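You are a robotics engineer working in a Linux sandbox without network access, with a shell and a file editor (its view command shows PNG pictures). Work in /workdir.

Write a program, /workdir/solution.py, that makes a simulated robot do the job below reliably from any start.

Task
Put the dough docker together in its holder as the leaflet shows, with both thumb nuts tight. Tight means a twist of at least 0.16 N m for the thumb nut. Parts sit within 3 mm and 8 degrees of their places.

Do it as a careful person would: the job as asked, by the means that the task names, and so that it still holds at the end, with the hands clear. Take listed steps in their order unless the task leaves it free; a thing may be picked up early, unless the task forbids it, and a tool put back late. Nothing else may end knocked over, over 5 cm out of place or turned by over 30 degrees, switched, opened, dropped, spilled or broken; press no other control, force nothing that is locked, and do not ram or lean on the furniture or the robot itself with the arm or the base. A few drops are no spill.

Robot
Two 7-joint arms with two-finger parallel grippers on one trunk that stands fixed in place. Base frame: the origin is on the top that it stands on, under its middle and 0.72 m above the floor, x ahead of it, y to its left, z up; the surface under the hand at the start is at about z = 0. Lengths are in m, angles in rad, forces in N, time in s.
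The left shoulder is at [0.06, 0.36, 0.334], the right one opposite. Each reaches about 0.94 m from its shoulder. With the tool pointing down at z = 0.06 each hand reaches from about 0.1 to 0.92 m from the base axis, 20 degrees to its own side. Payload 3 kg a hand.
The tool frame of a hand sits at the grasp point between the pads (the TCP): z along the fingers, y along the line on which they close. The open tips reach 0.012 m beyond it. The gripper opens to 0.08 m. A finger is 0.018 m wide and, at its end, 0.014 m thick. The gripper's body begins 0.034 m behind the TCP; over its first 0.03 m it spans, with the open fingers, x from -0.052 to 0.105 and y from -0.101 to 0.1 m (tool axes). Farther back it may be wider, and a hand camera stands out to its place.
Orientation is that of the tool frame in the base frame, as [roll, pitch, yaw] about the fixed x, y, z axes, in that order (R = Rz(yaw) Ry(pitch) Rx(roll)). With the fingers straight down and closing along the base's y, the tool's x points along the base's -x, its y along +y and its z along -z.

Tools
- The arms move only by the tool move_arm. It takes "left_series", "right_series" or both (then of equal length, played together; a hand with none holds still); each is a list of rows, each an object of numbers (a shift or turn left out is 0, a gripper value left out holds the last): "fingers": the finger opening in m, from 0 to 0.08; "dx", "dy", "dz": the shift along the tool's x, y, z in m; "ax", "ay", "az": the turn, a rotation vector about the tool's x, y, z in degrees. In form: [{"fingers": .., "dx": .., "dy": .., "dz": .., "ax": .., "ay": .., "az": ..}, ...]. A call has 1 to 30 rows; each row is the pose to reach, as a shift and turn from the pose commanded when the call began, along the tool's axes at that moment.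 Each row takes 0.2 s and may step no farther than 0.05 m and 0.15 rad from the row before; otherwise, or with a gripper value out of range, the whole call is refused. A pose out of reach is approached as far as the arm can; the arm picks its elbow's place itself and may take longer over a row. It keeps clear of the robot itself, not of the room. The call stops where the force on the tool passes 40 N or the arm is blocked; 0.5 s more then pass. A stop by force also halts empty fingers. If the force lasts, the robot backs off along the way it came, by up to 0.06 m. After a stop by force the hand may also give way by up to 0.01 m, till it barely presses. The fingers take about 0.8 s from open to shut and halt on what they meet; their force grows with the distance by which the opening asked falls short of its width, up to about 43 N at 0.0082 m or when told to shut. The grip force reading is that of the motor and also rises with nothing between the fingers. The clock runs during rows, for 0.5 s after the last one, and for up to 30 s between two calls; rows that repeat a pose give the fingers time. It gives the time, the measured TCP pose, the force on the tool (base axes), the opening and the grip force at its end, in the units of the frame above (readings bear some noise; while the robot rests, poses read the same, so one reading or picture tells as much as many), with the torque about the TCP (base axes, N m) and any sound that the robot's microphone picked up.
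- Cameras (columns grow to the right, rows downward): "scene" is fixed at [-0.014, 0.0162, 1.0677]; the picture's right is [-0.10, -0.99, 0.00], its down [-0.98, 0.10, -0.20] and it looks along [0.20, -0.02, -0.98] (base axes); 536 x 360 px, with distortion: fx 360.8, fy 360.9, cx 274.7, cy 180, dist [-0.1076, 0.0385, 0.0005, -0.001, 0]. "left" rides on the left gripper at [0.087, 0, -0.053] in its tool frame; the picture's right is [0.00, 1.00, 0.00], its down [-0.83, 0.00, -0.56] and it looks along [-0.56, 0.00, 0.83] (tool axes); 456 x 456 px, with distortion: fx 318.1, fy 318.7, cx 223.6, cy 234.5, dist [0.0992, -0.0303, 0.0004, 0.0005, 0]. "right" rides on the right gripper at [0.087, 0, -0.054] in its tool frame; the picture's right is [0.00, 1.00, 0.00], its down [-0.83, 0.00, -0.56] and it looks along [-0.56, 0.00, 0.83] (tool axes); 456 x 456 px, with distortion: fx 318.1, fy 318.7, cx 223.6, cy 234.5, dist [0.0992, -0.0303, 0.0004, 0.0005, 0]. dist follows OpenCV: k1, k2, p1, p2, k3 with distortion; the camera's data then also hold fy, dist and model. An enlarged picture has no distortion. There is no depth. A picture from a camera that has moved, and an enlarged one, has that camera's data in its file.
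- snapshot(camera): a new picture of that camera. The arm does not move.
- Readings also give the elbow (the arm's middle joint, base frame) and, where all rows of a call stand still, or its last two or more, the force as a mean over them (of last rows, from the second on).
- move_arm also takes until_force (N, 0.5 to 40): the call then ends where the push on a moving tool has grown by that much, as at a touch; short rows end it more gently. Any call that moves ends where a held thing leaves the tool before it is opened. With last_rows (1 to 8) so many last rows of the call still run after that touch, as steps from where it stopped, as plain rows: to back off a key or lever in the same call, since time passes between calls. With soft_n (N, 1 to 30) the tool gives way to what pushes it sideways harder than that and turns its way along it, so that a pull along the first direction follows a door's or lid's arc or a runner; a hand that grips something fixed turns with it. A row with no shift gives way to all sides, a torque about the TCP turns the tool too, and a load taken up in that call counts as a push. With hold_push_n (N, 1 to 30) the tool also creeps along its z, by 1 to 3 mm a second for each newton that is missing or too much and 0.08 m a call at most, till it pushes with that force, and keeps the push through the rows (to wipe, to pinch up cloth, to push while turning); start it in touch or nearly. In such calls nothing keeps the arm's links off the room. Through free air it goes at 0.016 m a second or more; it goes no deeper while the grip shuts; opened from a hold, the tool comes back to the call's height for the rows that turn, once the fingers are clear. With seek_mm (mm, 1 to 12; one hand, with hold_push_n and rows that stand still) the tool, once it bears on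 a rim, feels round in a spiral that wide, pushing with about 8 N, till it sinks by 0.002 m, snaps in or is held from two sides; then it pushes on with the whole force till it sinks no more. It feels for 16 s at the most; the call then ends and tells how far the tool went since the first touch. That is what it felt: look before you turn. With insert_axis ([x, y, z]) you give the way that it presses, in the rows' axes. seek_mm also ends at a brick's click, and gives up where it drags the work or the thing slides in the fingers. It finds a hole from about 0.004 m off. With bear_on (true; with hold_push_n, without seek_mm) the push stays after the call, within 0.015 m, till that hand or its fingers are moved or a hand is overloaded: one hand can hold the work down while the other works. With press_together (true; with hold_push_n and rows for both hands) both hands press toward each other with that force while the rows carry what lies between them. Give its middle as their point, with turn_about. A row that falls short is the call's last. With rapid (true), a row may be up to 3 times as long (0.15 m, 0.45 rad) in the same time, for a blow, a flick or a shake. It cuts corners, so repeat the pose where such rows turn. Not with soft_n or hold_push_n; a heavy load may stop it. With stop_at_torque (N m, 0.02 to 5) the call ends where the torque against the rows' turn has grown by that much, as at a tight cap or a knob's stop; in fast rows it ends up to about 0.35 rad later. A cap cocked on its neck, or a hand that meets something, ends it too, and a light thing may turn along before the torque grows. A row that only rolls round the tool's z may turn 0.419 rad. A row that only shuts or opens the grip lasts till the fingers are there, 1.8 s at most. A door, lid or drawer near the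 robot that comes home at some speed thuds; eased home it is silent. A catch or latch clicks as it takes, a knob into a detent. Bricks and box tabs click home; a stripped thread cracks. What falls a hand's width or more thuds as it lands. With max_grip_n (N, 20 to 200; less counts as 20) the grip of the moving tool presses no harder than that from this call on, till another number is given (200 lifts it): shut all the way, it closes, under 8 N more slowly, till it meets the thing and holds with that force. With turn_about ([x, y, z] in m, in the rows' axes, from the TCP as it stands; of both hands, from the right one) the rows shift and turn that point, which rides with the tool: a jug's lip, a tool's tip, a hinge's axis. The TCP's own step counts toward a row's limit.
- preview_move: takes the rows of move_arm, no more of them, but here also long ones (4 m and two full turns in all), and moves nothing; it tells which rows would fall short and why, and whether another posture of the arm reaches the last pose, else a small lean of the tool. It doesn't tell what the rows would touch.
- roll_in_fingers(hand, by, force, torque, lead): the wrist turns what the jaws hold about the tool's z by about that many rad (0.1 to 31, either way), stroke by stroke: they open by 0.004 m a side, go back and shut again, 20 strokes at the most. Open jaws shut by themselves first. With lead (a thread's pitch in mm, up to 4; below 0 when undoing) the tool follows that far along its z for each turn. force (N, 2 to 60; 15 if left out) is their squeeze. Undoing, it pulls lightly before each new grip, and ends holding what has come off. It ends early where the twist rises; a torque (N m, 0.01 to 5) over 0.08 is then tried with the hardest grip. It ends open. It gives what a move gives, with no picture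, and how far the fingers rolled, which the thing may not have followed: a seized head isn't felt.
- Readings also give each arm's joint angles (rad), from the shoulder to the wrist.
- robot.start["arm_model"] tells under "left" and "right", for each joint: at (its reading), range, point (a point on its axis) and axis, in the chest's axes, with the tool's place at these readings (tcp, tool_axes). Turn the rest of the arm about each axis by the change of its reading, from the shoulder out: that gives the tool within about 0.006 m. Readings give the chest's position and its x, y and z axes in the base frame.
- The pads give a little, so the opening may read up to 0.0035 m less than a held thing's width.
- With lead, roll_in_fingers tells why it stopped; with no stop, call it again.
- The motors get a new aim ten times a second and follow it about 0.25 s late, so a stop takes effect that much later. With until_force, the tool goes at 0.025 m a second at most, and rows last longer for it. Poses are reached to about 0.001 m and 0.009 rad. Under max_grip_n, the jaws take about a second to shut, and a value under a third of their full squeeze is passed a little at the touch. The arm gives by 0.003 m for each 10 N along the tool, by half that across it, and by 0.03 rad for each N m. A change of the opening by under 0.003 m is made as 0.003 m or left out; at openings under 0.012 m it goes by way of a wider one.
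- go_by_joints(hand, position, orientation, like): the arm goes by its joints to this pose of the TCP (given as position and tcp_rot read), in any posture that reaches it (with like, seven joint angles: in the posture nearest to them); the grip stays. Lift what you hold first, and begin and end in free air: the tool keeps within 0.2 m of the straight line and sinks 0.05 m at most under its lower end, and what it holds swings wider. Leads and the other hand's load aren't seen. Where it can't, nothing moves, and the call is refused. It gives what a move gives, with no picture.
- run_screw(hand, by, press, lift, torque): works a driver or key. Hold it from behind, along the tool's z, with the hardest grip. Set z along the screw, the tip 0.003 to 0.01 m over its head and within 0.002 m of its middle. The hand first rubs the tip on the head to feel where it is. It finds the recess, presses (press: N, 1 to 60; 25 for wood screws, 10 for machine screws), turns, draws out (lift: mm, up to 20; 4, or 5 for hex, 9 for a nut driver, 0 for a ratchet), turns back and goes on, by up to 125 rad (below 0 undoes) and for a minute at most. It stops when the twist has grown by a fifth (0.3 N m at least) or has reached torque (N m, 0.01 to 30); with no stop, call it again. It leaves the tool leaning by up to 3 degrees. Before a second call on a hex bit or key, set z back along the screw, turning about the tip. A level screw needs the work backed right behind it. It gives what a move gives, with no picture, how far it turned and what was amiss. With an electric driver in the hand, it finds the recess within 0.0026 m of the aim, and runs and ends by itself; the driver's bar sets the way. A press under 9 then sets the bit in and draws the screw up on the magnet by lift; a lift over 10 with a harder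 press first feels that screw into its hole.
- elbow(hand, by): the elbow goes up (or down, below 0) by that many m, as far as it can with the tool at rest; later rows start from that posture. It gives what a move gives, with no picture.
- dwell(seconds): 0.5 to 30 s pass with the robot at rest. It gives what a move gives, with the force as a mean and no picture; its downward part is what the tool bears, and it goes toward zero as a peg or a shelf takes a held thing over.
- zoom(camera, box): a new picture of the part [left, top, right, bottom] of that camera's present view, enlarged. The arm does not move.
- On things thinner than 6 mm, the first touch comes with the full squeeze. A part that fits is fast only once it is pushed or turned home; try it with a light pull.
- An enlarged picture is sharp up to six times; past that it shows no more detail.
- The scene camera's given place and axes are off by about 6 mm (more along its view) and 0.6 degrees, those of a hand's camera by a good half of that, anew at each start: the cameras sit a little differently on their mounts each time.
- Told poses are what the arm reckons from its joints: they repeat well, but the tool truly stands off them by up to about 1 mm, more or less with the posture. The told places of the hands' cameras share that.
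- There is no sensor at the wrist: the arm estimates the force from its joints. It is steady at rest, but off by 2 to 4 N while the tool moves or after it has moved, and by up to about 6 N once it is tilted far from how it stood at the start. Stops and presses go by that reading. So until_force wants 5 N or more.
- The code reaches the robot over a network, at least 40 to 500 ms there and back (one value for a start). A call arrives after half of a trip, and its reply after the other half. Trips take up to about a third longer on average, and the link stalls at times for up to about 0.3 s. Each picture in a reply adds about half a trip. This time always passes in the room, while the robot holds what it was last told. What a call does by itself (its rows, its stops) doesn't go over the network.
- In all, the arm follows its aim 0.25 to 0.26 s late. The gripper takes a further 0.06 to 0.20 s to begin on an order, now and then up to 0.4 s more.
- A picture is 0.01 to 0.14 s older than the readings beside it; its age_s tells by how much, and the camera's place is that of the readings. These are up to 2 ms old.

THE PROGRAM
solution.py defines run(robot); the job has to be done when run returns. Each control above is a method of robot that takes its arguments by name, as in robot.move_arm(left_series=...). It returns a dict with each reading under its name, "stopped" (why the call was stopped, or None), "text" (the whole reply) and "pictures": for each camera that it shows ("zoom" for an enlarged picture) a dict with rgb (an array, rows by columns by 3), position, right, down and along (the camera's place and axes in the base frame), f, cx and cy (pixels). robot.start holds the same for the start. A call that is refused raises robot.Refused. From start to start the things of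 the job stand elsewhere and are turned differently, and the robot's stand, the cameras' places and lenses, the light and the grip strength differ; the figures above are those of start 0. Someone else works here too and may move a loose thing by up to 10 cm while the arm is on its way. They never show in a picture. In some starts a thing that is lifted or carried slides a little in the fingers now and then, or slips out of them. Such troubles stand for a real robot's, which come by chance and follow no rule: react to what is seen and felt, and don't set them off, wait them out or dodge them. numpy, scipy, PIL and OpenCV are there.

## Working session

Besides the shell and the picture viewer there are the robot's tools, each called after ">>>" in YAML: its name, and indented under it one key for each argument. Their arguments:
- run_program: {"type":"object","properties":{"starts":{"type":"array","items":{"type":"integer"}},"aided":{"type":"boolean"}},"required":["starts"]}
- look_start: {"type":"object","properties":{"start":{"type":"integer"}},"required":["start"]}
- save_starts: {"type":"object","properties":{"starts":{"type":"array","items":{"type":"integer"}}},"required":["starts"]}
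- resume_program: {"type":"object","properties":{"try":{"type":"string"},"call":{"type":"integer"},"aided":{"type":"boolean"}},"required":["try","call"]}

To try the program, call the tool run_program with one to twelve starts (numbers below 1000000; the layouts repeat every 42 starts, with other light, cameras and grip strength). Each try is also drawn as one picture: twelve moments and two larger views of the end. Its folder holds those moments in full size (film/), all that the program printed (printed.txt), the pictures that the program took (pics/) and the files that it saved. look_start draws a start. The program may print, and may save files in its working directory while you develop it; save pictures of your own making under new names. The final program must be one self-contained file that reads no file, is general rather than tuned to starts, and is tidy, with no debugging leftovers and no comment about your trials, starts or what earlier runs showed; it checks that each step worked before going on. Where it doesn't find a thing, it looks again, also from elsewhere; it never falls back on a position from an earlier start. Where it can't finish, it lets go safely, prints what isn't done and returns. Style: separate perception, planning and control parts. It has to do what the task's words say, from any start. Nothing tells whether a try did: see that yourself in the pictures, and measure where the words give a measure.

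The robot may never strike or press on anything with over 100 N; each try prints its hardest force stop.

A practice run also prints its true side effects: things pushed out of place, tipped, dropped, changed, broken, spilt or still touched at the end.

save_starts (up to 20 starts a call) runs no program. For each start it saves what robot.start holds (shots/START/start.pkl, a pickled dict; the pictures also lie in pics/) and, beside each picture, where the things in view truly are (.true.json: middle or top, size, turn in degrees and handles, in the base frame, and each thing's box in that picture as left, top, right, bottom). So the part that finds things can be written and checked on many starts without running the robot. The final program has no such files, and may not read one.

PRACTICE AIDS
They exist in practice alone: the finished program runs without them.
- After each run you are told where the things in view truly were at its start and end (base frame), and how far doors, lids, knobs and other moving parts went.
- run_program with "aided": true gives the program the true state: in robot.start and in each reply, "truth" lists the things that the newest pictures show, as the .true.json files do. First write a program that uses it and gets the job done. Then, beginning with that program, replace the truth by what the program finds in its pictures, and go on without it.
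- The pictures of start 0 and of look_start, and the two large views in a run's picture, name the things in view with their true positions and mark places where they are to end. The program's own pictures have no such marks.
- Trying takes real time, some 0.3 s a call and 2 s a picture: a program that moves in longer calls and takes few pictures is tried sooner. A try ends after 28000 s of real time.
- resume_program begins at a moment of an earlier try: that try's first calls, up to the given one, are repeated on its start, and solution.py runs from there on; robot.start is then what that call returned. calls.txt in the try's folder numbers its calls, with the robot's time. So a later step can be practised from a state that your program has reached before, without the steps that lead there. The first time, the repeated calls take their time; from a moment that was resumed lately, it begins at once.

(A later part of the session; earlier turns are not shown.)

```bash
cd /workdir && cat src/f_control.py src/d_survey.py
```

```text
# ======================================================================================
# Control: one arm with its gripper and camera
# ======================================================================================

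class GaveUp(Exception):
    """A step could not be done; the text says what is the matter."""


class Slipped(Exception):
    """What a hand carried is no longer between its fingers."""


class Hand:
    SOFT_GRIP, NUT_GRIP = 20, 34
    GENTLE_STEP = 0.012
    PARKING_YAW = 120 * DEG

    def __init__(self, robot, side, room):
        self.robot, self.side, self.room = robot, side, room
        self.model = ArmModel(robot.start, side)
        self.lens = robot.start["pictures"][side]
        self.mount, self.tip_height = Pose(), TIP_HEIGHT
        self.load = None
        self.read(robot.start)
        self.camera = self.pose.inverse() @ View(self.lens, Pose()).told
        aside = upright(self.model.points[0] * (1, 1, 0), self.PARKING_YAW * (1 if side == "left" else -1))
        self.parking = aside @ Pose((0.48, 0, 0.48), pointing_down(0))
        self.parked_balls = self.model.whole(self.model.solve([self.parking])[0][0])

    def read(self, reply):
        def reading(name):
            return np.array(reply[f"{self.side}_{name}"], float)

        self.pose = Pose(reading("position"), Rotation.from_euler("xyz", reading("tcp_rot")).as_matrix())
        self.angles, self.width = reading("joint angles"), float(reading("grip_width"))
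        self.moment = float(reading("moment")[2])
        self.stopped = reply.get("stopped")
        if self.load and not self.holds(self.load):
            kind, self.load = self.load, None
            raise Slipped(f"the {kind} slipped out of the {self.side} hand")

    def is_at(self, pose, near=3 * MM, aligned=2 * DEG):
        return (np.linalg.norm(pose.t - self.pose.t) < near
                and np.linalg.norm(turn_vector(pose.R @ self.pose.R.T)) < aligned)

    def play(self, rows, **options):
        rows = [{key: float(value) for key, value in row.items()} for row in rows]
        self.read(self.robot.move_arm(**{f"{self.side}_series": rows}, **options))

    def move(self, *poses, opening=None, step=0.045, **options):
        """Goes through the poses along straight lines. Returns whether it came to the last."""
        way = []
        for here, there in zip((self.pose, *poses), poses):
            swing = turn_vector(there.R @ here.R.T)
            count = int(max(np.linalg.norm(there.t - here.t) / step, np.linalg.norm(swing) / 0.14)) + 1
            way += [here.turned(share * swing).shifted(share * (there.t - here.t)) for share in np.arange(1, count + 1) / count]
        fingers = {} if opening is None else {"fingers": opening}
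        for first in range(0, len(way), 30):
            rows = [self.pose.inverse() @ pose for pose in way[first:first + 30]]
            self.play([dict(zip(("dx", "dy", "dz", "ax", "ay", "az"), np.r_[row.t, turn_vector(row.R) / DEG]), **fingers)
                       for row in rows], **options)
            if self.stopped or not self.is_at(way[first:first + 30][-1], 4 * MM):
                return False
        return True

    def feel(self, *poses, force=8):
        """Like `move`, but slowly, and ends at a touch."""
        return self.move(*poses, step=0.005, until_force=force)

    def home_in(self, pose):
        """Takes up what the arm's friction leaves of a move."""
        for _ in range(3):
            if np.linalg.norm((pose.t - self.pose.t)[:2]) > 0.4 * MM:
                self.move(pose)

    def rise(self, height, opening=None):
        """Draws back to at least this height."""
        if self.pose.t[2] < height - 5 * MM:
            bend = np.clip(BEND_HEIGHT, self.pose.t[2], height)
            self.move(backed_off(self.pose, bend), backed_off(self.pose, height), opening=opening)

    def sink(self, pose, opening=None):
        """Comes down to a pose from above it, gently. Returns whether it is there."""
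        heights = (self.pose.t[2] - 0.02, max(BEND_HEIGHT, pose.t[2]))
        return self.move(*(backed_off(pose, height) for height in heights), pose, opening=opening, step=self.GENTLE_STEP)

    def swing(self, pose, like, halvings=2):
        """Goes to a pose by the joints, in stages if the robot will not do it in one. Returns whether nothing stopped it."""
        try:
            self.read(self.robot.go_by_joints(hand=self.side, position=pose.t.tolist(), like=like.tolist(),
                                              orientation=Rotation.from_matrix(pose.R).as_euler("xyz").tolist()))
            return not self.stopped
        except self.robot.Refused:
            if not halvings:
                return self.move(pose)
        posture = (self.angles + like) / 2
        t, R = (found[0] for found in self.model.forward(posture[None])[:2])
        midway = Pose(t, R).at_height(max(t[2], TRAVEL_HEIGHT))
        return self.swing(midway, posture, halvings - 1) and self.swing(pose, like, halvings - 1)

    def travel(self, pose, like=None):
        """Goes high over the top to a pose. Returns whether it is there."""
        self.rise(TRAVEL_HEIGHT)
        if self.pose.t[2] < TRAVEL_HEIGHT - 0.04:
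            away = (self.pose.t - self.model.points[0]) * (1, 1, 0)
            if not self.move(self.pose.shifted(0.04 * away / np.linalg.norm(away)).at_height(TRAVEL_HEIGHT), step=self.GENTLE_STEP):
                return False
        like = self.model.solve([pose])[0][0] if like is None else like
        start, stop, like = plan_swing(self.model, self.room, self.pose, self.angles, pose, like)
        if not self.is_at(start):
            self.move(start, step=0.03)
        if self.swing(stop, like) and not self.is_at(pose, 0.01):
            self.move(pose, step=0.02)
        return self.is_at(pose, 0.01, 5 * DEG)

    def park(self):
        if not (self.is_at(self.parking, 0.03, 10 * DEG) or any(self.travel(self.parking) for _ in range(3))):
            raise GaveUp(f"the {self.side} arm cannot get out of the way")

    def grip(self, force=SOFT_GRIP):
        self.play([{"fingers": 0.0}], max_grip_n=force)

    def open(self, opening=WIDEST):
        self.load = None
        self.play([{"fingers": opening}])

    def holds(self, kind):
        return -6 * MM < self.width - WIDTHS[kind] < 3 * MM

    def room_to_roll(self):
        """How far the wrist can roll back and forth, forth being clockwise as seen from above."""
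        _, R, _, axes = self.model.forward(self.angles[None])
        return np.sort((self.model.limits[:, 6] + (0.35, -0.35) - self.angles[6]) * np.sign(axes[0, 6] @ R[0, :, 2]))

    def roll(self, angle, step=0.4, lead=0.0, press=0.0):
        """Rolls about the fingers' axis and follows a thread of this lead."""
        count = int(abs(angle) / step) + 1
        self.play([{"az": share / DEG, "dz": press + lead * share / (2 * np.pi)}
                   for share in angle * np.arange(1, count + 1) / count])

    def roll_until_twist(self, rise, step=0.33):
        """Rolls on in short steps until the twist has risen by this much, or the wrist has no more room.

        Returns the angle that it rolled.
        """
        moments = [self.moment]
        while self.room_to_roll()[1] > step and moments[-1] < min(moments[-4:]) + rise:
            self.roll(step, step=0.17, lead=THREAD_LEAD)
            moments.append(self.moment)
        return step * (len(moments) - 1)

    def let_go_twist(self, opening):
        """Opens, and tells the twist that the fingers bore: the arm's bias cancels in the difference."""
        held = self.moment
        self.open(opening)
        return held - self.moment

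    def zoom(self, box):
        reply = self.robot.zoom(camera=self.side, box=[int(edge) for edge in box])
        return View(reply["pictures"]["zoom"], self.mount)

    def look_wide(self):
        return self.zoom((0, 0, *self.lens["rgb"].shape[1::-1]))

    def look_at(self, point, radius):
        """An enlarged picture of the ball of this radius round a point."""
        size = self.lens["rgb"].shape[0]
        local = (self.pose @ self.camera @ self.mount).inverse() @ point
        flat = local[:2] / local[2]
        pixel = (self.lens["cx"], self.lens["cy"]) + self.lens["f"] * flat * (1 + self.lens["dist"][0] * flat @ flat)
        half = int(np.clip(self.lens["f"] * radius / local[2] * np.sqrt(1 + flat @ flat), size / 12, size / 2))
        middle = np.clip(np.round(pixel), half, size - half)
        return self.zoom((*(middle - half), *(middle + half)))

    def aimed_at(self, point, distance, yaw, tilt):
        """The tool pose that has a point in the middle of the picture, at this distance."""
        R = pointing_down(yaw, tilt)
        return Pose(point - R @ (self.camera @ (distance * UP)), R)


# ======================================================================================
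# Perception: what lies and stands on the top
# ======================================================================================

@dataclass(eq=False)
class Part:
    kind: str
    pose: Pose
    score: float
    snags: int = 0

    @property
    def shape(self):
        return SHAPES[self.kind]


def past_fingers(view):
    """The mask of the pixels that the open fingers leave free."""
    columns, rows = np.meshgrid(*((np.arange(n) - c) / view.f for n, c in zip(view.size, view.centre)))
    return (rows < 0.23) | ((np.abs(columns) < 0.28) & (rows < 0.5))


def looks_like(view, kind, pose):
    """Whether a part at this pose has the colour of its kind, and a dark hole."""
    shape = SHAPES[kind]
    hole = np.array([shape.half * MM if kind == "plate" else 0.0, 0.0, 0.0])
    face = view.project(pose @ (hole + circle(8.7, 0)[0] * MM))
    red, blue, bright = np.median(sample(view.tints, face)[:, 0], axis=0)
    rim, inside = (np.median(sample(view.image, pixels).max(axis=2))
                   for pixels in (face, view.project(pose @ (hole + circle(0.5 * shape.bore, 0)[0] * MM))))
    if kind == "spacer":
        return red > 0.4 and blue > -0.45
    if kind == "collar":
        return blue < -0.3 and 0.03 < red < -0.55 * blue
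    darkest = {"wheel": -0.1, "nut": -0.9, "plate": -3.0}[kind]
    return np.hypot(red, blue) < 0.2 and bright > darkest and inside < 0.93 * rim


class Plan:
    """A wide view redrawn as seen from straight above, true to scale on the level plane at height z."""
    STEP = 1.4 * MM

    def __init__(self, view, z):
        self.z = z
        height = view.camera.t[2] - z
        rays = view.rays([(u, v) for u in (0, view.size[0]) for v in (0, view.centre[1] + 0.5 * view.f)])
        corners = np.clip(rays[:, :2] / np.maximum(-rays[:, 2:], 1e-3), -1.1, 1.1) * height + view.camera.t[:2]
        self.corner = corners.min(axis=0)
        self.count = tuple((np.ptp(corners, axis=0) / self.STEP + 8).astype(int).tolist())
        cells = np.array([[self.STEP, 0, self.corner[0]], [0, self.STEP, self.corner[1]], [0, 0, 1]])
        self.to_pixels = view.plane_map(z) @ cells
        self.valid = cv2.erode(self.redraw(past_fingers(view).astype(np.float32)), np.ones((5, 5), np.uint8)) > 0.99
        blur = 0.4 * self.STEP * view.f / height
        image = cv2.GaussianBlur(view.image, (0, 0), blur) if blur > 0.6 else view.image
        self.field = Slopes(self.redraw(image), 0.8, self.valid).field * self.valid[..., None]

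    def redraw(self, image):
        return cv2.warpPerspective(image, self.to_pixels, self.count, flags=cv2.WARP_INVERSE_MAP | cv2.INTER_LINEAR)

    def matches(self, shape, least=0.3):
        """The poses at which the edges look like the shape's from above."""
        points, tangents = shape.edges(UP)
        maps = np.array([match_map(self.field, (turned @ points)[:, :2] / self.STEP,
                                   (turned @ np.cross(tangents, UP))[:, :2], np.zeros(2))
                         for turned in (upright(np.zeros(3), yaw) for yaw in shape.yaws)])
        best = maps.max(axis=0)
        peaks = np.argwhere((best > least) & self.valid & (best == cv2.dilate(best, np.ones((11, 11), np.uint8))))
        return [upright([*(self.corner + self.STEP * np.array([column, row])), self.z],
                        shape.yaws[maps[:, row, column].argmax()]) for row, column in peaks]


LYING = (5 * MM, 5 * MM, 0.4 * MM, 0.003, 0.003, 0.1)


def overlap(one, other):
    """Whether two sightings cannot be two parts that lie side by side."""
    return gap(other, one.pose.t[None])[0] < 0.5 * one.shape.radius * MM


def gap(part, points):
    """The level distances of points from a part's outline, below zero inside it."""
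    local = np.abs(part.pose.inverse() @ np.c_[points[:, :2], np.full(len(points), part.pose.t[2])]) / MM
    reach = Wheel.REACH if part.kind == "wheel" else part.shape.radius
    return (np.hypot(np.maximum(0, local[:, 0] - (Plate.half if part.kind == "plate" else 0)), local[:, 1]) - reach) * MM


def differs(part, pose):
    """Whether a pose is further from a part's than two sightings of it would be."""
    spin = wrap(pose.yaw - part.pose.yaw, part.shape.period) if part.shape.period else 0.0
    return bool(np.linalg.norm((pose.t - part.pose.t)[:2]) > 6 * MM or abs(spin) > 8 * DEG)


def best_apart(parts):
    """The best of the sightings that leave each other room."""
    kept = []
    for part in sorted(parts, key=lambda part: -part.score):
        if not any(overlap(part, other) or overlap(other, part) for other in kept):
            kept.append(part)
    return kept


def parts_in(view):
    """The parts that seem to lie flat on the top in one wide view."""
    plans, found = {}, []
    for kind, shape in SHAPES.items():
        z = shape.height * MM
        plans[z] = plans.get(z) or Plan(view, z)
        for pose in plans[z].matches(shape):
            if looks_like(view, kind, pose):
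                fit = refine(view, shape, pose, pose, LYING, reaches=(2, 1.5), blur=0.8)
                found.append(Part(kind, fit.pose, fit.score / shape.usual_score))
    return best_apart(part for part in found if part.score > 0.55)


def parts_in_all(views):
    """The parts that several wide views agree on; a score is the mean over a part's three best views."""
    sightings = [part for view in views for part in parts_in(view)]
    merged = []
    for part in best_apart(sightings):
        scores = sorted(other.score for other in sightings
                        if other.kind == part.kind and np.linalg.norm(other.pose.t - part.pose.t) < 5 * MM)
        merged.append(Part(part.kind, part.pose, sum(scores[-3:]) / 3))
    return [part for part in merged if part.score > 0.28]


class Grid:
    """Square cells over the part of the top that the arms reach."""
    LOW, HIGH = np.array([-0.16, -0.72]), np.array([0.92, 0.72])

    def __init__(self, step):
        self.step = step
        self.count = tuple(np.ceil((self.HIGH - self.LOW) / step).astype(int).tolist())
        self.to_top = np.array([[step, 0, self.LOW[0]], [0, step, self.LOW[1]], [0, 0, 1]])
        self.cells = self.LOW + step * np.dstack(np.meshgrid(*map(np.arange, self.count)))

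    def redraw(self, view, image, z):
        """An image of a view as it falls on the cells of the level plane at height z."""
        ahead = view.camera.inverse() @ np.dstack([self.cells, np.full(self.cells.shape[:2], z)])
        return (ahead[..., 2] > 0) * cv2.warpPerspective(image.astype(np.float32), view.plane_map(z) @ self.to_top,
                                                        self.count, flags=cv2.WARP_INVERSE_MAP | cv2.INTER_LINEAR)


HOLDER = ((-0.044, 0.206), 0.039)
SLOT = ((-0.014, 0.066), 0.014)
TIP_HEIGHT = 0.164


def within(points, box, margin=0.0):
    (back, front), half = box
    return (points[..., 0] > back - margin) & (points[..., 0] < front + margin) & (np.abs(points[..., 1]) < half + margin)


def find_holder(views):
    """A rough pose of the frame, from the holder's long patch of wood with the slot at one end."""
    grid = Grid(4 * MM)
    wood, seen = 0.0, 0.0
    for view in views:
        red, blue = view.tints[..., 0], view.tints[..., 1]
        free = past_fingers(view)
        wood += grid.redraw(view, free & (red > 0.18) & (blue < -0.18) & (red < -1.6 * blue), 0.018)
        seen += grid.redraw(view, free, 0.018)
    wood = ((wood / np.maximum(seen, 1)) ** 2).astype(np.float32)
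    around = grid.step * np.dstack(np.meshgrid(*[np.arange(-60, 61)] * 2, 0)).reshape(121, 121, 3)
    best = Fit(Pose(), -1.0)
    for yaw in np.arange(0, 360, 3) * DEG:
        local = around @ turn(yaw * UP)
        slot = within(local, SLOT)
        board = within(local, HOLDER) & ~slot
        rim = within(local, HOLDER, 0.016) & ~within(local, HOLDER)
        pattern = board / board.sum() - 0.7 * rim / rim.sum() - 0.3 * slot / slot.sum()
        _, score, _, (column, row) = cv2.minMaxLoc(cv2.filter2D(wood, -1, pattern, borderType=cv2.BORDER_CONSTANT))
        if score > best.score:
            best = Fit(upright([*grid.cells[row, column], TIP_HEIGHT], yaw), score)
    return best


def raised_points(views):
    """Points on whatever stands above the top, by sweeping level planes through views taken side by side."""
    def patch(image):
        return cv2.blur(image, (7, 7))

    first, others = views[0], views[1:]
    greys = [cv2.GaussianBlur(view.image.mean(axis=2), (0, 0), 0.8) for view in views]
    mean = patch(greys[0])
    spread = np.maximum(patch(greys[0] ** 2) - mean ** 2, 0)
    grain = 4 * np.quantile(spread, 0.2) + 2e-5
    eye = first.camera.t[2]
    levels = eye - 1 / np.linspace(1 / (eye + 0.03), 1 / (eye - 0.29), 100)
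    free = past_fingers(first).astype(np.float32)
    likeness = np.ones((len(levels), *mean.shape), np.float32)
    for alike, z in zip(likeness, levels):
        for view, grey in zip(others, greys[1:]):
            shift = view.plane_map(z) @ np.linalg.inv(first.plane_map(z))
            moved, there = (cv2.warpPerspective(image, shift, mean.shape[::-1], flags=cv2.WARP_INVERSE_MAP | cv2.INTER_LINEAR)
                            for image in (grey, free))
            moved_mean = patch(moved)
            shared = patch(moved * greys[0]) - moved_mean * mean
            np.minimum(alike, (patch(there) > 0.99) * 2 * shared / (spread + patch(moved ** 2) - moved_mean ** 2 + grain), out=alike)
    level, best = likeness.argmax(axis=0), likeness.max(axis=0)
    for index, alike in enumerate(likeness):
        alike[np.abs(level - index) <= 3] = 0
    sure = (best > 0.8) & (1 - likeness.max(axis=0) > 2 * (1 - best)) & (patch(free) > 0.99) & (level < len(levels) - 1)
    steady = np.where(sure, 16 * (level + 10), 0).astype(np.int16)
    cv2.filterSpeckles(steady, 0, 40, 16)
    rows, columns = np.nonzero((steady > 0) & (levels[level] > 0.028))
    return first.on_level(np.c_[columns, rows], levels[level[rows, columns]][:, None])
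```

```bash
cd /workdir && cat lg.py && sed -n 362,400p runs/025_start16/dev.log | cut -c1-220
```

```text
import sys,re
# usage: lg.py run from_call to_call [q]
d=sys.argv[1]; a=int(sys.argv[2]) if len(sys.argv)>2 else 0; b=int(sys.argv[3]) if len(sys.argv)>3 else 10**9
n=0
for l in open('runs/%s/dev.log'%d):
    m=re.search(r'#(\d+)',l)
    if m: n=int(m.group(1))
    if a<=n<=b and '>> best_way' not in l and '>> measure_held' not in l:
        if 'q' not in sys.argv: l=re.sub(r' q \[[^\]]*\]','',l)
        l=l.replace("{'until_force': ","uf").replace(', ',',').replace('  ',' ')
        print(l.rstrip()[:210])
 414.4 >> stagger []
 414.4 #249 fit wheel 0.42 [229.9, -78.4, 74.4] y-0.5 l0.2 d [-0.4, -0.5, 0.7]
 414.4 #249 fit wheel 0.42 [230.3, -78.4, 73.3] y-0.4 l0.4 d [0.0, -0.5, 1.1]
 414.4 #249 fit wheel 0.42 [229.6, -78.4, 75.3] y-0.5 l0.1 d [-0.7, -0.5, 0.0]
 414.4 << stagger 
 414.4 >> put_on ['wheel', 0, 0.2617993877991494]
 414.4 >> best_way []
 414.4 << best_way wheel [208.2, 156.8, 9.0] y-2.9 l0.0 -> right [208.2, 156.8, 13.5] h72.1 t0.0 o69 w57 cost 0.13 None
 416.3 #250 move l [229.3, -78.0, 280.8] h-1.2 t-0.2 w80.1 F [-0.4, 0.1, -0.3] Mz -0.13 q [1.12, -0.17, 0.09, 2.4, 0.01, 0.92, 1.17]   
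 422.9 #251 go_b l [-180.9, 775.4, 479.5] h120.1 t0.1 w80.1 F [0.6, -1.0, -0.2] Mz -0.03 q [-1.99, -0.26, -0.09, 1.97, -0.02, 1.43, 0.02]   
 429.1 #252 go_b r [208.7, 157.2, 280.4] h72.1 t0.2 w80.1 F [-1.0, -1.0, -1.0] Mz -0.13 q [0.87, 0.03, 0.42, 2.17, -0.02, 0.94, 0.04]   
 434.4 #254 move r [206.6, 156.2, 43.6] h72.6 t-0.2 w70.0 F [-1.1, -1.3, -1.2] Mz -0.05 q [0.98, 0.52, 0.28, 2.24, -0.34, 0.42, 0.26]   
 434.4 #255 fit wheel 0.86 [206.5, 156.0, 9.9] y-2.5 l0.1 d [-0.1, 0.3, 0.9]
 436.7 #256 move r [206.3, 155.8, 13.0] h72.6 t-0.2 w70.0 F [-2.3, 0.1, -0.3] Mz 0.04 q [1.01, 0.6, 0.24, 2.21, -0.38, 0.36, 0.29] {'until_force': 8}  
 438.1 #257 move r [206.3, 156.0, 12.9] h72.6 t0.2 w56.3 F [-0.8, -0.5, -1.0] Mz 0.04 q [1.01, 0.6, 0.24, 2.21, -0.37, 0.38, 0.29]   
 438.1 >> put_down []
 442.6 #258 move r [205.5, 154.7, 280.2] h72.5 t-0.1 w56.3 F [-0.7, 0.4, -3.4] Mz 0.02 q [0.83, 0.02, 0.46, 2.19, -0.01, 0.94, 0.04]   
 444.8 #259 go_b r [290.1, 100.0, 279.8] h0.1 t0.4 w56.3 F [-1.2, -0.7, -1.2] Mz -0.06 q [1.08, -0.04, 0.02, 2.26, 0.01, 0.93, 1.1]   
 449.6 #260 move r [290.6, 100.1, 40.4] h0.1 t0.4 w56.3 F [-1.0, -0.1, -0.9] Mz 0.1 q [1.07, 0.47, 0.03, 2.32, -0.03, 0.36, 1.12]   
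 451.4 #261 move r [290.9, 100.4, 15.4] h-0.3 t0.4 w56.3 F [-2.1, 0.0, -1.3] Mz 0.1 q [1.07, 0.54, 0.03, 2.3, -0.03, 0.31, 1.13] {'until_force': 6}  
 452.4 #262 move r [290.9, 100.4, 15.3] h-0.3 t0.4 w69.3 F [-2.1, 0.0, -1.1] Mz 0.1 q [1.07, 0.54, 0.03, 2.3, -0.03, 0.31, 1.13]   
 454.4 #263 move r [289.8, 99.7, 280.0] h-0.4 t0.4 w69.3 F [-0.5, -0.4, -1.6] Mz 0.01 q [1.03, -0.04, 0.07, 2.26, 0.01, 0.92, 1.1]   
 454.4 << put_down 
 454.4 >> best_way []
 454.4 << best_way wheel [290.9, 100.4, 9.0] y-75.4 l0.0 -> right [290.9, 100.4, 13.5] h-0.4 t0.0 o69 w57 cost 0.00 None
 455.5 #264 move r [289.8, 100.1, 279.6] h-0.4 t-0.1 w80.1 F [-0.8, 0.9, -2.2] Mz 0.06 q [1.03, -0.04, 0.07, 2.26, 0.0, 0.92, 1.11]   
 456.5 #265 go_b r [291.3, 100.6, 279.6] h-0.4 t-0.1 w80.1 F [-1.4, -0.3, -1.8] Mz 0.02 q [1.03, -0.04, 0.07, 2.25, 0.0, 0.92, 1.11]   
 462.0 #267 move r [289.7, 100.3, 44.0] h-0.4 t-0.1 w70.3 F [-0.5, 0.0, -0.2] Mz -0.07 q [1.08, 0.46, 0.02, 2.32, -0.03, 0.36, 1.14]   
 462.0 #268 fit wheel 0.83 [290.3, 100.7, 9.9] y14.5 l0.1 d [-0.1, 0.2, 0.9]
 464.2 #269 move r [290.5, 100.9, 13.2] h-0.4 t0.4 w70.3 F [-0.6, 0.2, -0.4] Mz -0.12 q [1.07, 0.54, 0.03, 2.29, -0.03, 0.31, 1.13] {'until_force': 8}  
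 465.8 #270 move r [290.4, 101.0, 13.2] h-0.5 t0.4 w56.3 F [-0.8, 0.0, -0.9] Mz -0.13 q [1.07, 0.54, 0.03, 2.29, -0.03, 0.31, 1.13]   
 465.8 >> put_down []
 470.4 #271 move r [290.2, 100.7, 280.0] h-0.5 t0.5 w56.3 F [-1.0, 1.0, -1.8] Mz -0.06 q [1.03, -0.04, 0.07, 2.25, 0.01, 0.93, 1.11]   
 471.4 #272 go_b r [230.4, 99.6, 280.3] h0.0 t0.5 w56.3 F [-0.5, -0.1, -1.3] Mz -0.05 q [1.08, -0.11, 0.13, 2.34, 0.03, 0.92, 1.19]   
 476.2 #273 move r [231.1, 99.7, 39.4] h-0.1 t0.5 w56.3 F [-0.5, 0.2, -1.2] Mz 0.02 q [1.16, 0.43, 0.04, 2.4, -0.03, 0.31, 1.23]   
 477.7 #274 move r [229.2, 100.1, 15.2] h0.0 t0.5 w56.3 F [-0.7, 0.0, -0.5] Mz -0.06 q [1.17, 0.5, 0.04, 2.38, -0.04, 0.26, 1.24] {'until_force': 6}  
 478.7 #275 move r [229.2, 100.1, 15.3] h-0.1 t0.5 w69.3 F [-0.7, 0.1, -0.4] Mz -0.05 q [1.17, 0.5, 0.04, 2.38, -0.04, 0.26, 1.24]   
 480.9 #276 move r [230.0, 100.6, 280.3] h-0.1 t0.4 w69.3 F [-1.6, -0.3, -2.6] Mz 0.03 q [1.12, -0.1, 0.09, 2.33, 0.02, 0.92, 1.2]   
 480.9 << put_down 
```

```bash
cd /workdir && grep -n "best_way\|slip\|>> slide\|Not done" runs/025_start21/dev.log | grep -v ">> best_way" | tail -48 | cut -c1-200; cat t5.py; cat t6.py | head -60
```

```text
79:  82.5 << best_way collar [373.4, 113.8, 9.0] y0.0 l0.0 -> left [373.4, 113.8, 13.5] h-120.0 t0.0 o37 w25 cost 0.49 None
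130: 181.9 << best_way collar [264.2, -171.4, 9.0] y-0.0 l0.0 -> left [264.2, -171.4, 13.5] h-15.0 t0.0 o37 w25 cost 0.05 None
160: 219.2 << best_way wheel [191.4, 88.3, 9.0] y13.9 l0.0 -> right [191.4, 90.3, 15.3] h88.9 t14.0 o69 w57 cost 0.64 None
197: 257.4 << best_way spacer [281.0, -52.4, 10.0] y0.1 l0.0 -> left [282.7, -58.6, 16.2] h105.0 t-25.0 o34 w22 cost 1.29 None
214: 309.6 << best_way spacer [244.4, -124.0, 10.0] y-0.1 l0.0 -> left [244.4, -124.0, 13.5] h-30.0 t0.0 o34 w22 cost 0.08 None
252: 339.2 << best_way wheel [303.6, 145.5, 9.0] y1.6 l0.0 -> right [304.9, 146.9, 15.3] h46.6 t14.0 o69 w57 cost 0.57 None
289: 376.5 << best_way spacer [388.8, -66.3, 10.0] y-0.1 l0.0 -> left [393.0, -93.0, 16.4] h25.0 t-30.0 o80 w22 cost 6.52 None
306: 426.9 << best_way spacer [289.7, -120.0, 10.0] y92.0 l0.0 -> left [289.7, -120.0, 13.5] h-0.0 t0.0 o34 w22 cost 0.07 None
315: 444.4 << best_way spacer [234.0, -173.2, 10.0] y0.2 l0.0 -> left [234.0, -173.2, 13.5] h-0.0 t0.0 o34 w22 cost 0.02 None
352: 473.1 << best_way wheel [493.6, 94.8, 9.0] y4.2 l0.0 -> left [493.6, 94.8, 13.5] h-10.8 t0.0 o69 w57 cost 0.07 None
387: 499.2 << best_way spacer [368.0, -174.8, 10.0] y-0.1 l0.0 -> left [368.0, -174.8, 13.5] h-0.0 t0.0 o34 w22 cost 0.13 None
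425: 529.6 << best_way wheel [394.4, 243.8, 9.0] y20.1 l0.0 -> right [394.4, 243.8, 13.5] h65.1 t0.0 o69 w57 cost 0.35 None
467: 573.2 << best_way spacer [267.4, -239.6, 10.0] y0.0 l0.0 -> left [267.4, -239.6, 13.5] h-0.0 t0.0 o34 w22 cost 0.17 None
503: 613.3 << best_way wheel [12.4, 194.2, 9.0] y5.4 l0.0 -> left [7.2, 192.2, 16.4] h-159.6 t44.0 o69 w57 cost 2.48 [ 0.0363699  -0.01665023  0.        ]
506: 622.5 >> slide []
514: 633.4 << best_way wheel [498.1, 212.4, 9.0] y15.4 l0.0 -> left [498.1, 212.4, 13.5] h0.4 t0.0 o69 w57 cost 0.00 None
551: 664.4 << best_way spacer [350.8, -280.7, 10.0] y-0.1 l0.0 -> left [350.8, -280.7, 13.5] h-0.0 t0.0 o34 w22 cost 0.31 None
586: 694.0 << best_way wheel [12.4, 194.9, 9.0] y5.4 l0.0 -> left [-54.9, 204.8, 17.0] h-144.6 t40.0 o80 w80 cost 0.78 [0.0163014  0.01158724 0.        ]
589: 703.0 >> slide []
600: 716.7 << best_way wheel [22.5, 202.3, 9.0] y5.6 l0.0 -> left [14.0, 208.1, 16.2] h-159.4 t48.0 o80 w57 cost 6.64 [ 0.00193778 -0.0199059   0.        ]
602: 722.0 >> slide []
610: 731.4 << best_way wheel [22.2, 202.3, 9.0] y5.4 l0.0 -> None None
612: 731.4 << best_way wheel [22.2, 202.3, 9.0] y5.4 l0.0 -> None None
614: 731.4 << best_way wheel [22.2, 202.3, 9.0] y5.4 l0.0 -> left [17.0, 200.3, 16.4] h-159.6 t44.0 o69 w57 cost 3.80 [ 0.00189358 -0.01991016  0.        ]
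616: 742.7 >> slide []
624: 752.5 << best_way wheel [22.0, 202.4, 9.0] y5.6 l0.0 -> None None
632: 763.1 << best_way wheel [19.4, 201.2, 9.0] y5.7 l0.0 -> left [-47.9, 210.7, 17.0] h-144.3 t40.0 o80 w80 cost 0.93 [0.01624327 0.0116686  0.        ]
634: 772.5 >> slide []
645: 786.4 << best_way wheel [32.1, 210.4, 9.0] y5.2 l0.0 -> None None
647: 786.4 << best_way wheel [32.1, 210.4, 9.0] y5.2 l0.0 -> None None
649: 786.4 << best_way wheel [32.1, 210.4, 9.0] y5.2 l0.0 -> None None
651: 786.4 << best_way wheel [32.1, 210.4, 9.0] y5.2 l0.0 -> None None
653: 786.4 << best_way wheel [32.1, 210.4, 9.0] y5.2 l0.0 -> None None
655: 786.4 << best_way wheel [32.1, 210.4, 9.0] y5.2 l0.0 -> None None
663: 810.9 << best_way wheel [29.0, 209.8, 9.0] y5.4 l0.0 -> left [-15.5, 158.4, 17.0] h-174.6 t40.0 o80 w80 cost 1.81 [0.01991132 0.00188132 0.        ]
665: 819.7 >> slide []
676: 833.0 << best_way wheel [45.2, 212.1, 9.0] y6.1 l0.0 -> None None
678: 833.0 << best_way wheel [45.2, 212.1, 9.0] y6.1 l0.0 -> None None
680: 833.0 << best_way wheel [45.2, 212.1, 9.0] y6.1 l0.0 -> None None
682: 833.0 << best_way wheel [45.2, 212.1, 9.0] y6.1 l0.0 -> None None
684: 833.0 << best_way wheel [45.2, 212.1, 9.0] y6.1 l0.0 -> None None
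686: 833.0 << best_way wheel [45.2, 212.1, 9.0] y6.1 l0.0 -> None None
694: 857.4 << best_way wheel [42.1, 211.3, 9.0] y6.2 l0.0 -> None None
696: 857.4 << best_way wheel [42.1, 211.3, 9.0] y6.2 l0.0 -> None None
698: 857.4 << best_way wheel [42.1, 211.3, 9.0] y6.2 l0.0 -> None None
700: 857.4 << best_way wheel [42.1, 211.3, 9.0] y6.2 l0.0 -> None None
from t4 import *
FR[12]=np.array([0.28,0.07]); FR[33]=FR[34]=np.array([0.28,-0.03])
import sys,collections; C=collections.Counter(); t0=time.time()
class R: pass
def rs(g): return (g.side,round(heading(g.pose)/DEG),round(tilt_of(g.pose)/DEG),round(g.opening,3),round(g.width,3),round(float(g.cost),1))
for s in (eval(sys.argv[1]) if len(sys.argv)>1 else range(42)):
    st,T,models,parts,frame=scene(s); A=frame.t; pts=[]
    rb=R(); rb.start=st; hands={h:Hand(rb,h,None) for h in SIDES}
    for dx,h in ((0.0,0.09),(0.075,0.09),(0.145,0.126)):
        pts.append(lattice((A[0]+dx-0.024,A[0]+dx+0.024),(A[1]+0.326,A[1]+0.374),np.arange(0,h,0.006),0.006))
    leaf=[t for t in T if 'docker leaflet' in t['name']]
    if leaf:
        L=upright(leaf[0]['centre'][:2]+[0],(leaf[0]['yaw']+90)*DEG)
        for z in np.arange(0,0.24,0.006): pts.append(L@lattice((-0.089+z*0.62,-0.08+z*0.62),(-0.21,0.21),(z,),0.006))
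    tree=cKDTree(np.vstack(pts))
    for p in parts:
        top=dict(nut=0.17,plate=0.144,collar=0.135,spacer=0.08,wheel=0.06)[p.kind]
        blocks=robot_blocks(models.values())+wall_blocks(frame)+holder_blocks(frame,top)+[block_of(o) for o in parts if o is not p]
        rooms={h:Room(blocks,tree,hands[o].parked_balls) for h,o in (SIDES,SIDES[::-1])}
        keep=p.pose
        for it in range(6):
            G=sorted(plan_grasps(p,models,rooms),key=lambda g:g.cost)
            C[round(tilt_of(G[0].pose)/DEG) if G else None]+=it==0
            need=not G or (p.kind=='wheel' and abs(tilt_of(G[0].pose))>0.27)
            if need or it or G[0].cost>2.8:
                print('   '*(it>0),s,p.kind,np.round(p.pose.t[:2],3),np.round(p.pose.t[:2]-A[:2],3),G and rs(G[0]),end=' ')
                S=need and plan_slide(p,models,rooms)
                print('slide',S and (rs(S[0]),S[1][:2].round(3)) if need else '',flush=True)
            if not need or not S: break
            p.pose=p.pose.shifted(S[1])
        p.pose=keep
print([(k,v) for k,v in C.items() if not isinstance(k,tuple)], time.time()-t0)
from dev import *
import re
def rebuild(run,start):
    log=open('runs/%s/dev.log'%run).read()
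    b=Bench(FakeRobot(start))
    for side,t,r,f,y in re.findall(r'calibrate_camera (\w+) \[(.*?)\] \[(.*?)\] frame \[(.*?)\] y(\S+)',log):
        b.hands[side].mount=Pose(np.array(t.split(),float)*MM,turn(np.array(r.split(),float)*DEG))
        b.frame=upright(np.array(f.split(','),float)*MM,float(y)*DEG)
    if os.path.exists('runs/%s/bench.pkl'%run):
        d=pickle.load(open('runs/%s/bench.pkl'%run,'rb')); b.columns=cKDTree(d['columns']); b.parts=[Part(k,Pose(t,R),s) for k,t,R,s in d['parts']]; return b
    ns=sorted(int(f[-8:-4]) for f in glob.glob('runs/%s/v/*.pkl'%run))[:18]
    views=[loadv(run,n) for n in ns]
    for i,v in enumerate(views): v.camera=v.told@b.hands[STATIONS[i//3][0]].mount
    raised=np.vstack([raised_points(views[i:i+3]) for i in range(0,18,3)])
    known = robot_blocks(b.models.values()) + holder_blocks(b.frame, 0.0)
    b.note(parts_in_all(views))
    b.columns = cKDTree(columns_under(raised, known + [block_of(part) for part in b.parts if part.score > 0.8]))
    pickle.dump(dict(frame=(b.frame.t, b.frame.R), columns=b.columns.data, parts=[(p.kind, p.pose.t, p.pose.R, p.score) for p in b.parts]), open('runs/%s/bench.pkl'%run, "wb"))
    return b
def topmap(b,extra=None):
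    im=np.full((900,1400,3),255,np.uint8)
    P=lambda p:(int(700-p[1]*1000),int(800-p[0]*1000))
    C=b.columns.data; C=C[C[:,2]>0]
    for c in C[np.argsort(C[:,2])]:
        col=cv2.applyColorMap(np.uint8([[min(255,c[2]*900)]]),cv2.COLORMAP_JET)[0,0].tolist(); cv2.circle(im,P(c),3,col,-1)
    for p in b.parts: cv2.circle(im,P(p.pose.t),int(block_of(p).radius*1000),(0,0,0),1); cv2.putText(im,p.kind[:2],P(p.pose.t),0,.4,(0,0,0))
    for q in ((-0.044,-.039),(-0.044,.039),(.206,.039),(.206,-.039),(0,0),(.052,0)): cv2.circle(im,P(b.frame@np.array([*q,0])),3,(0,0,0),-1)
    return im
if __name__=='__main__':
    b=rebuild('015_start17',17)
    cv2.imwrite('view/m.png',topmap(b))
    part=min(b.parts,key=lambda p:np.linalg.norm(p.pose.t[:2]-(0.478,-0.038)))
    room=b.rooms(part)['right']
    for tilt in (0,14,30,-10,-25):
        poses=[grasp_pose(part,y,tilt*DEG) for y in grasp_yaws(part)]
        print(tilt,[np.round(room.around([backed_off(p,p.t[2]+r) for p in poses],HAND_BODY)*1e3).astype(int).tolist() for r in (0,0.15)])
```

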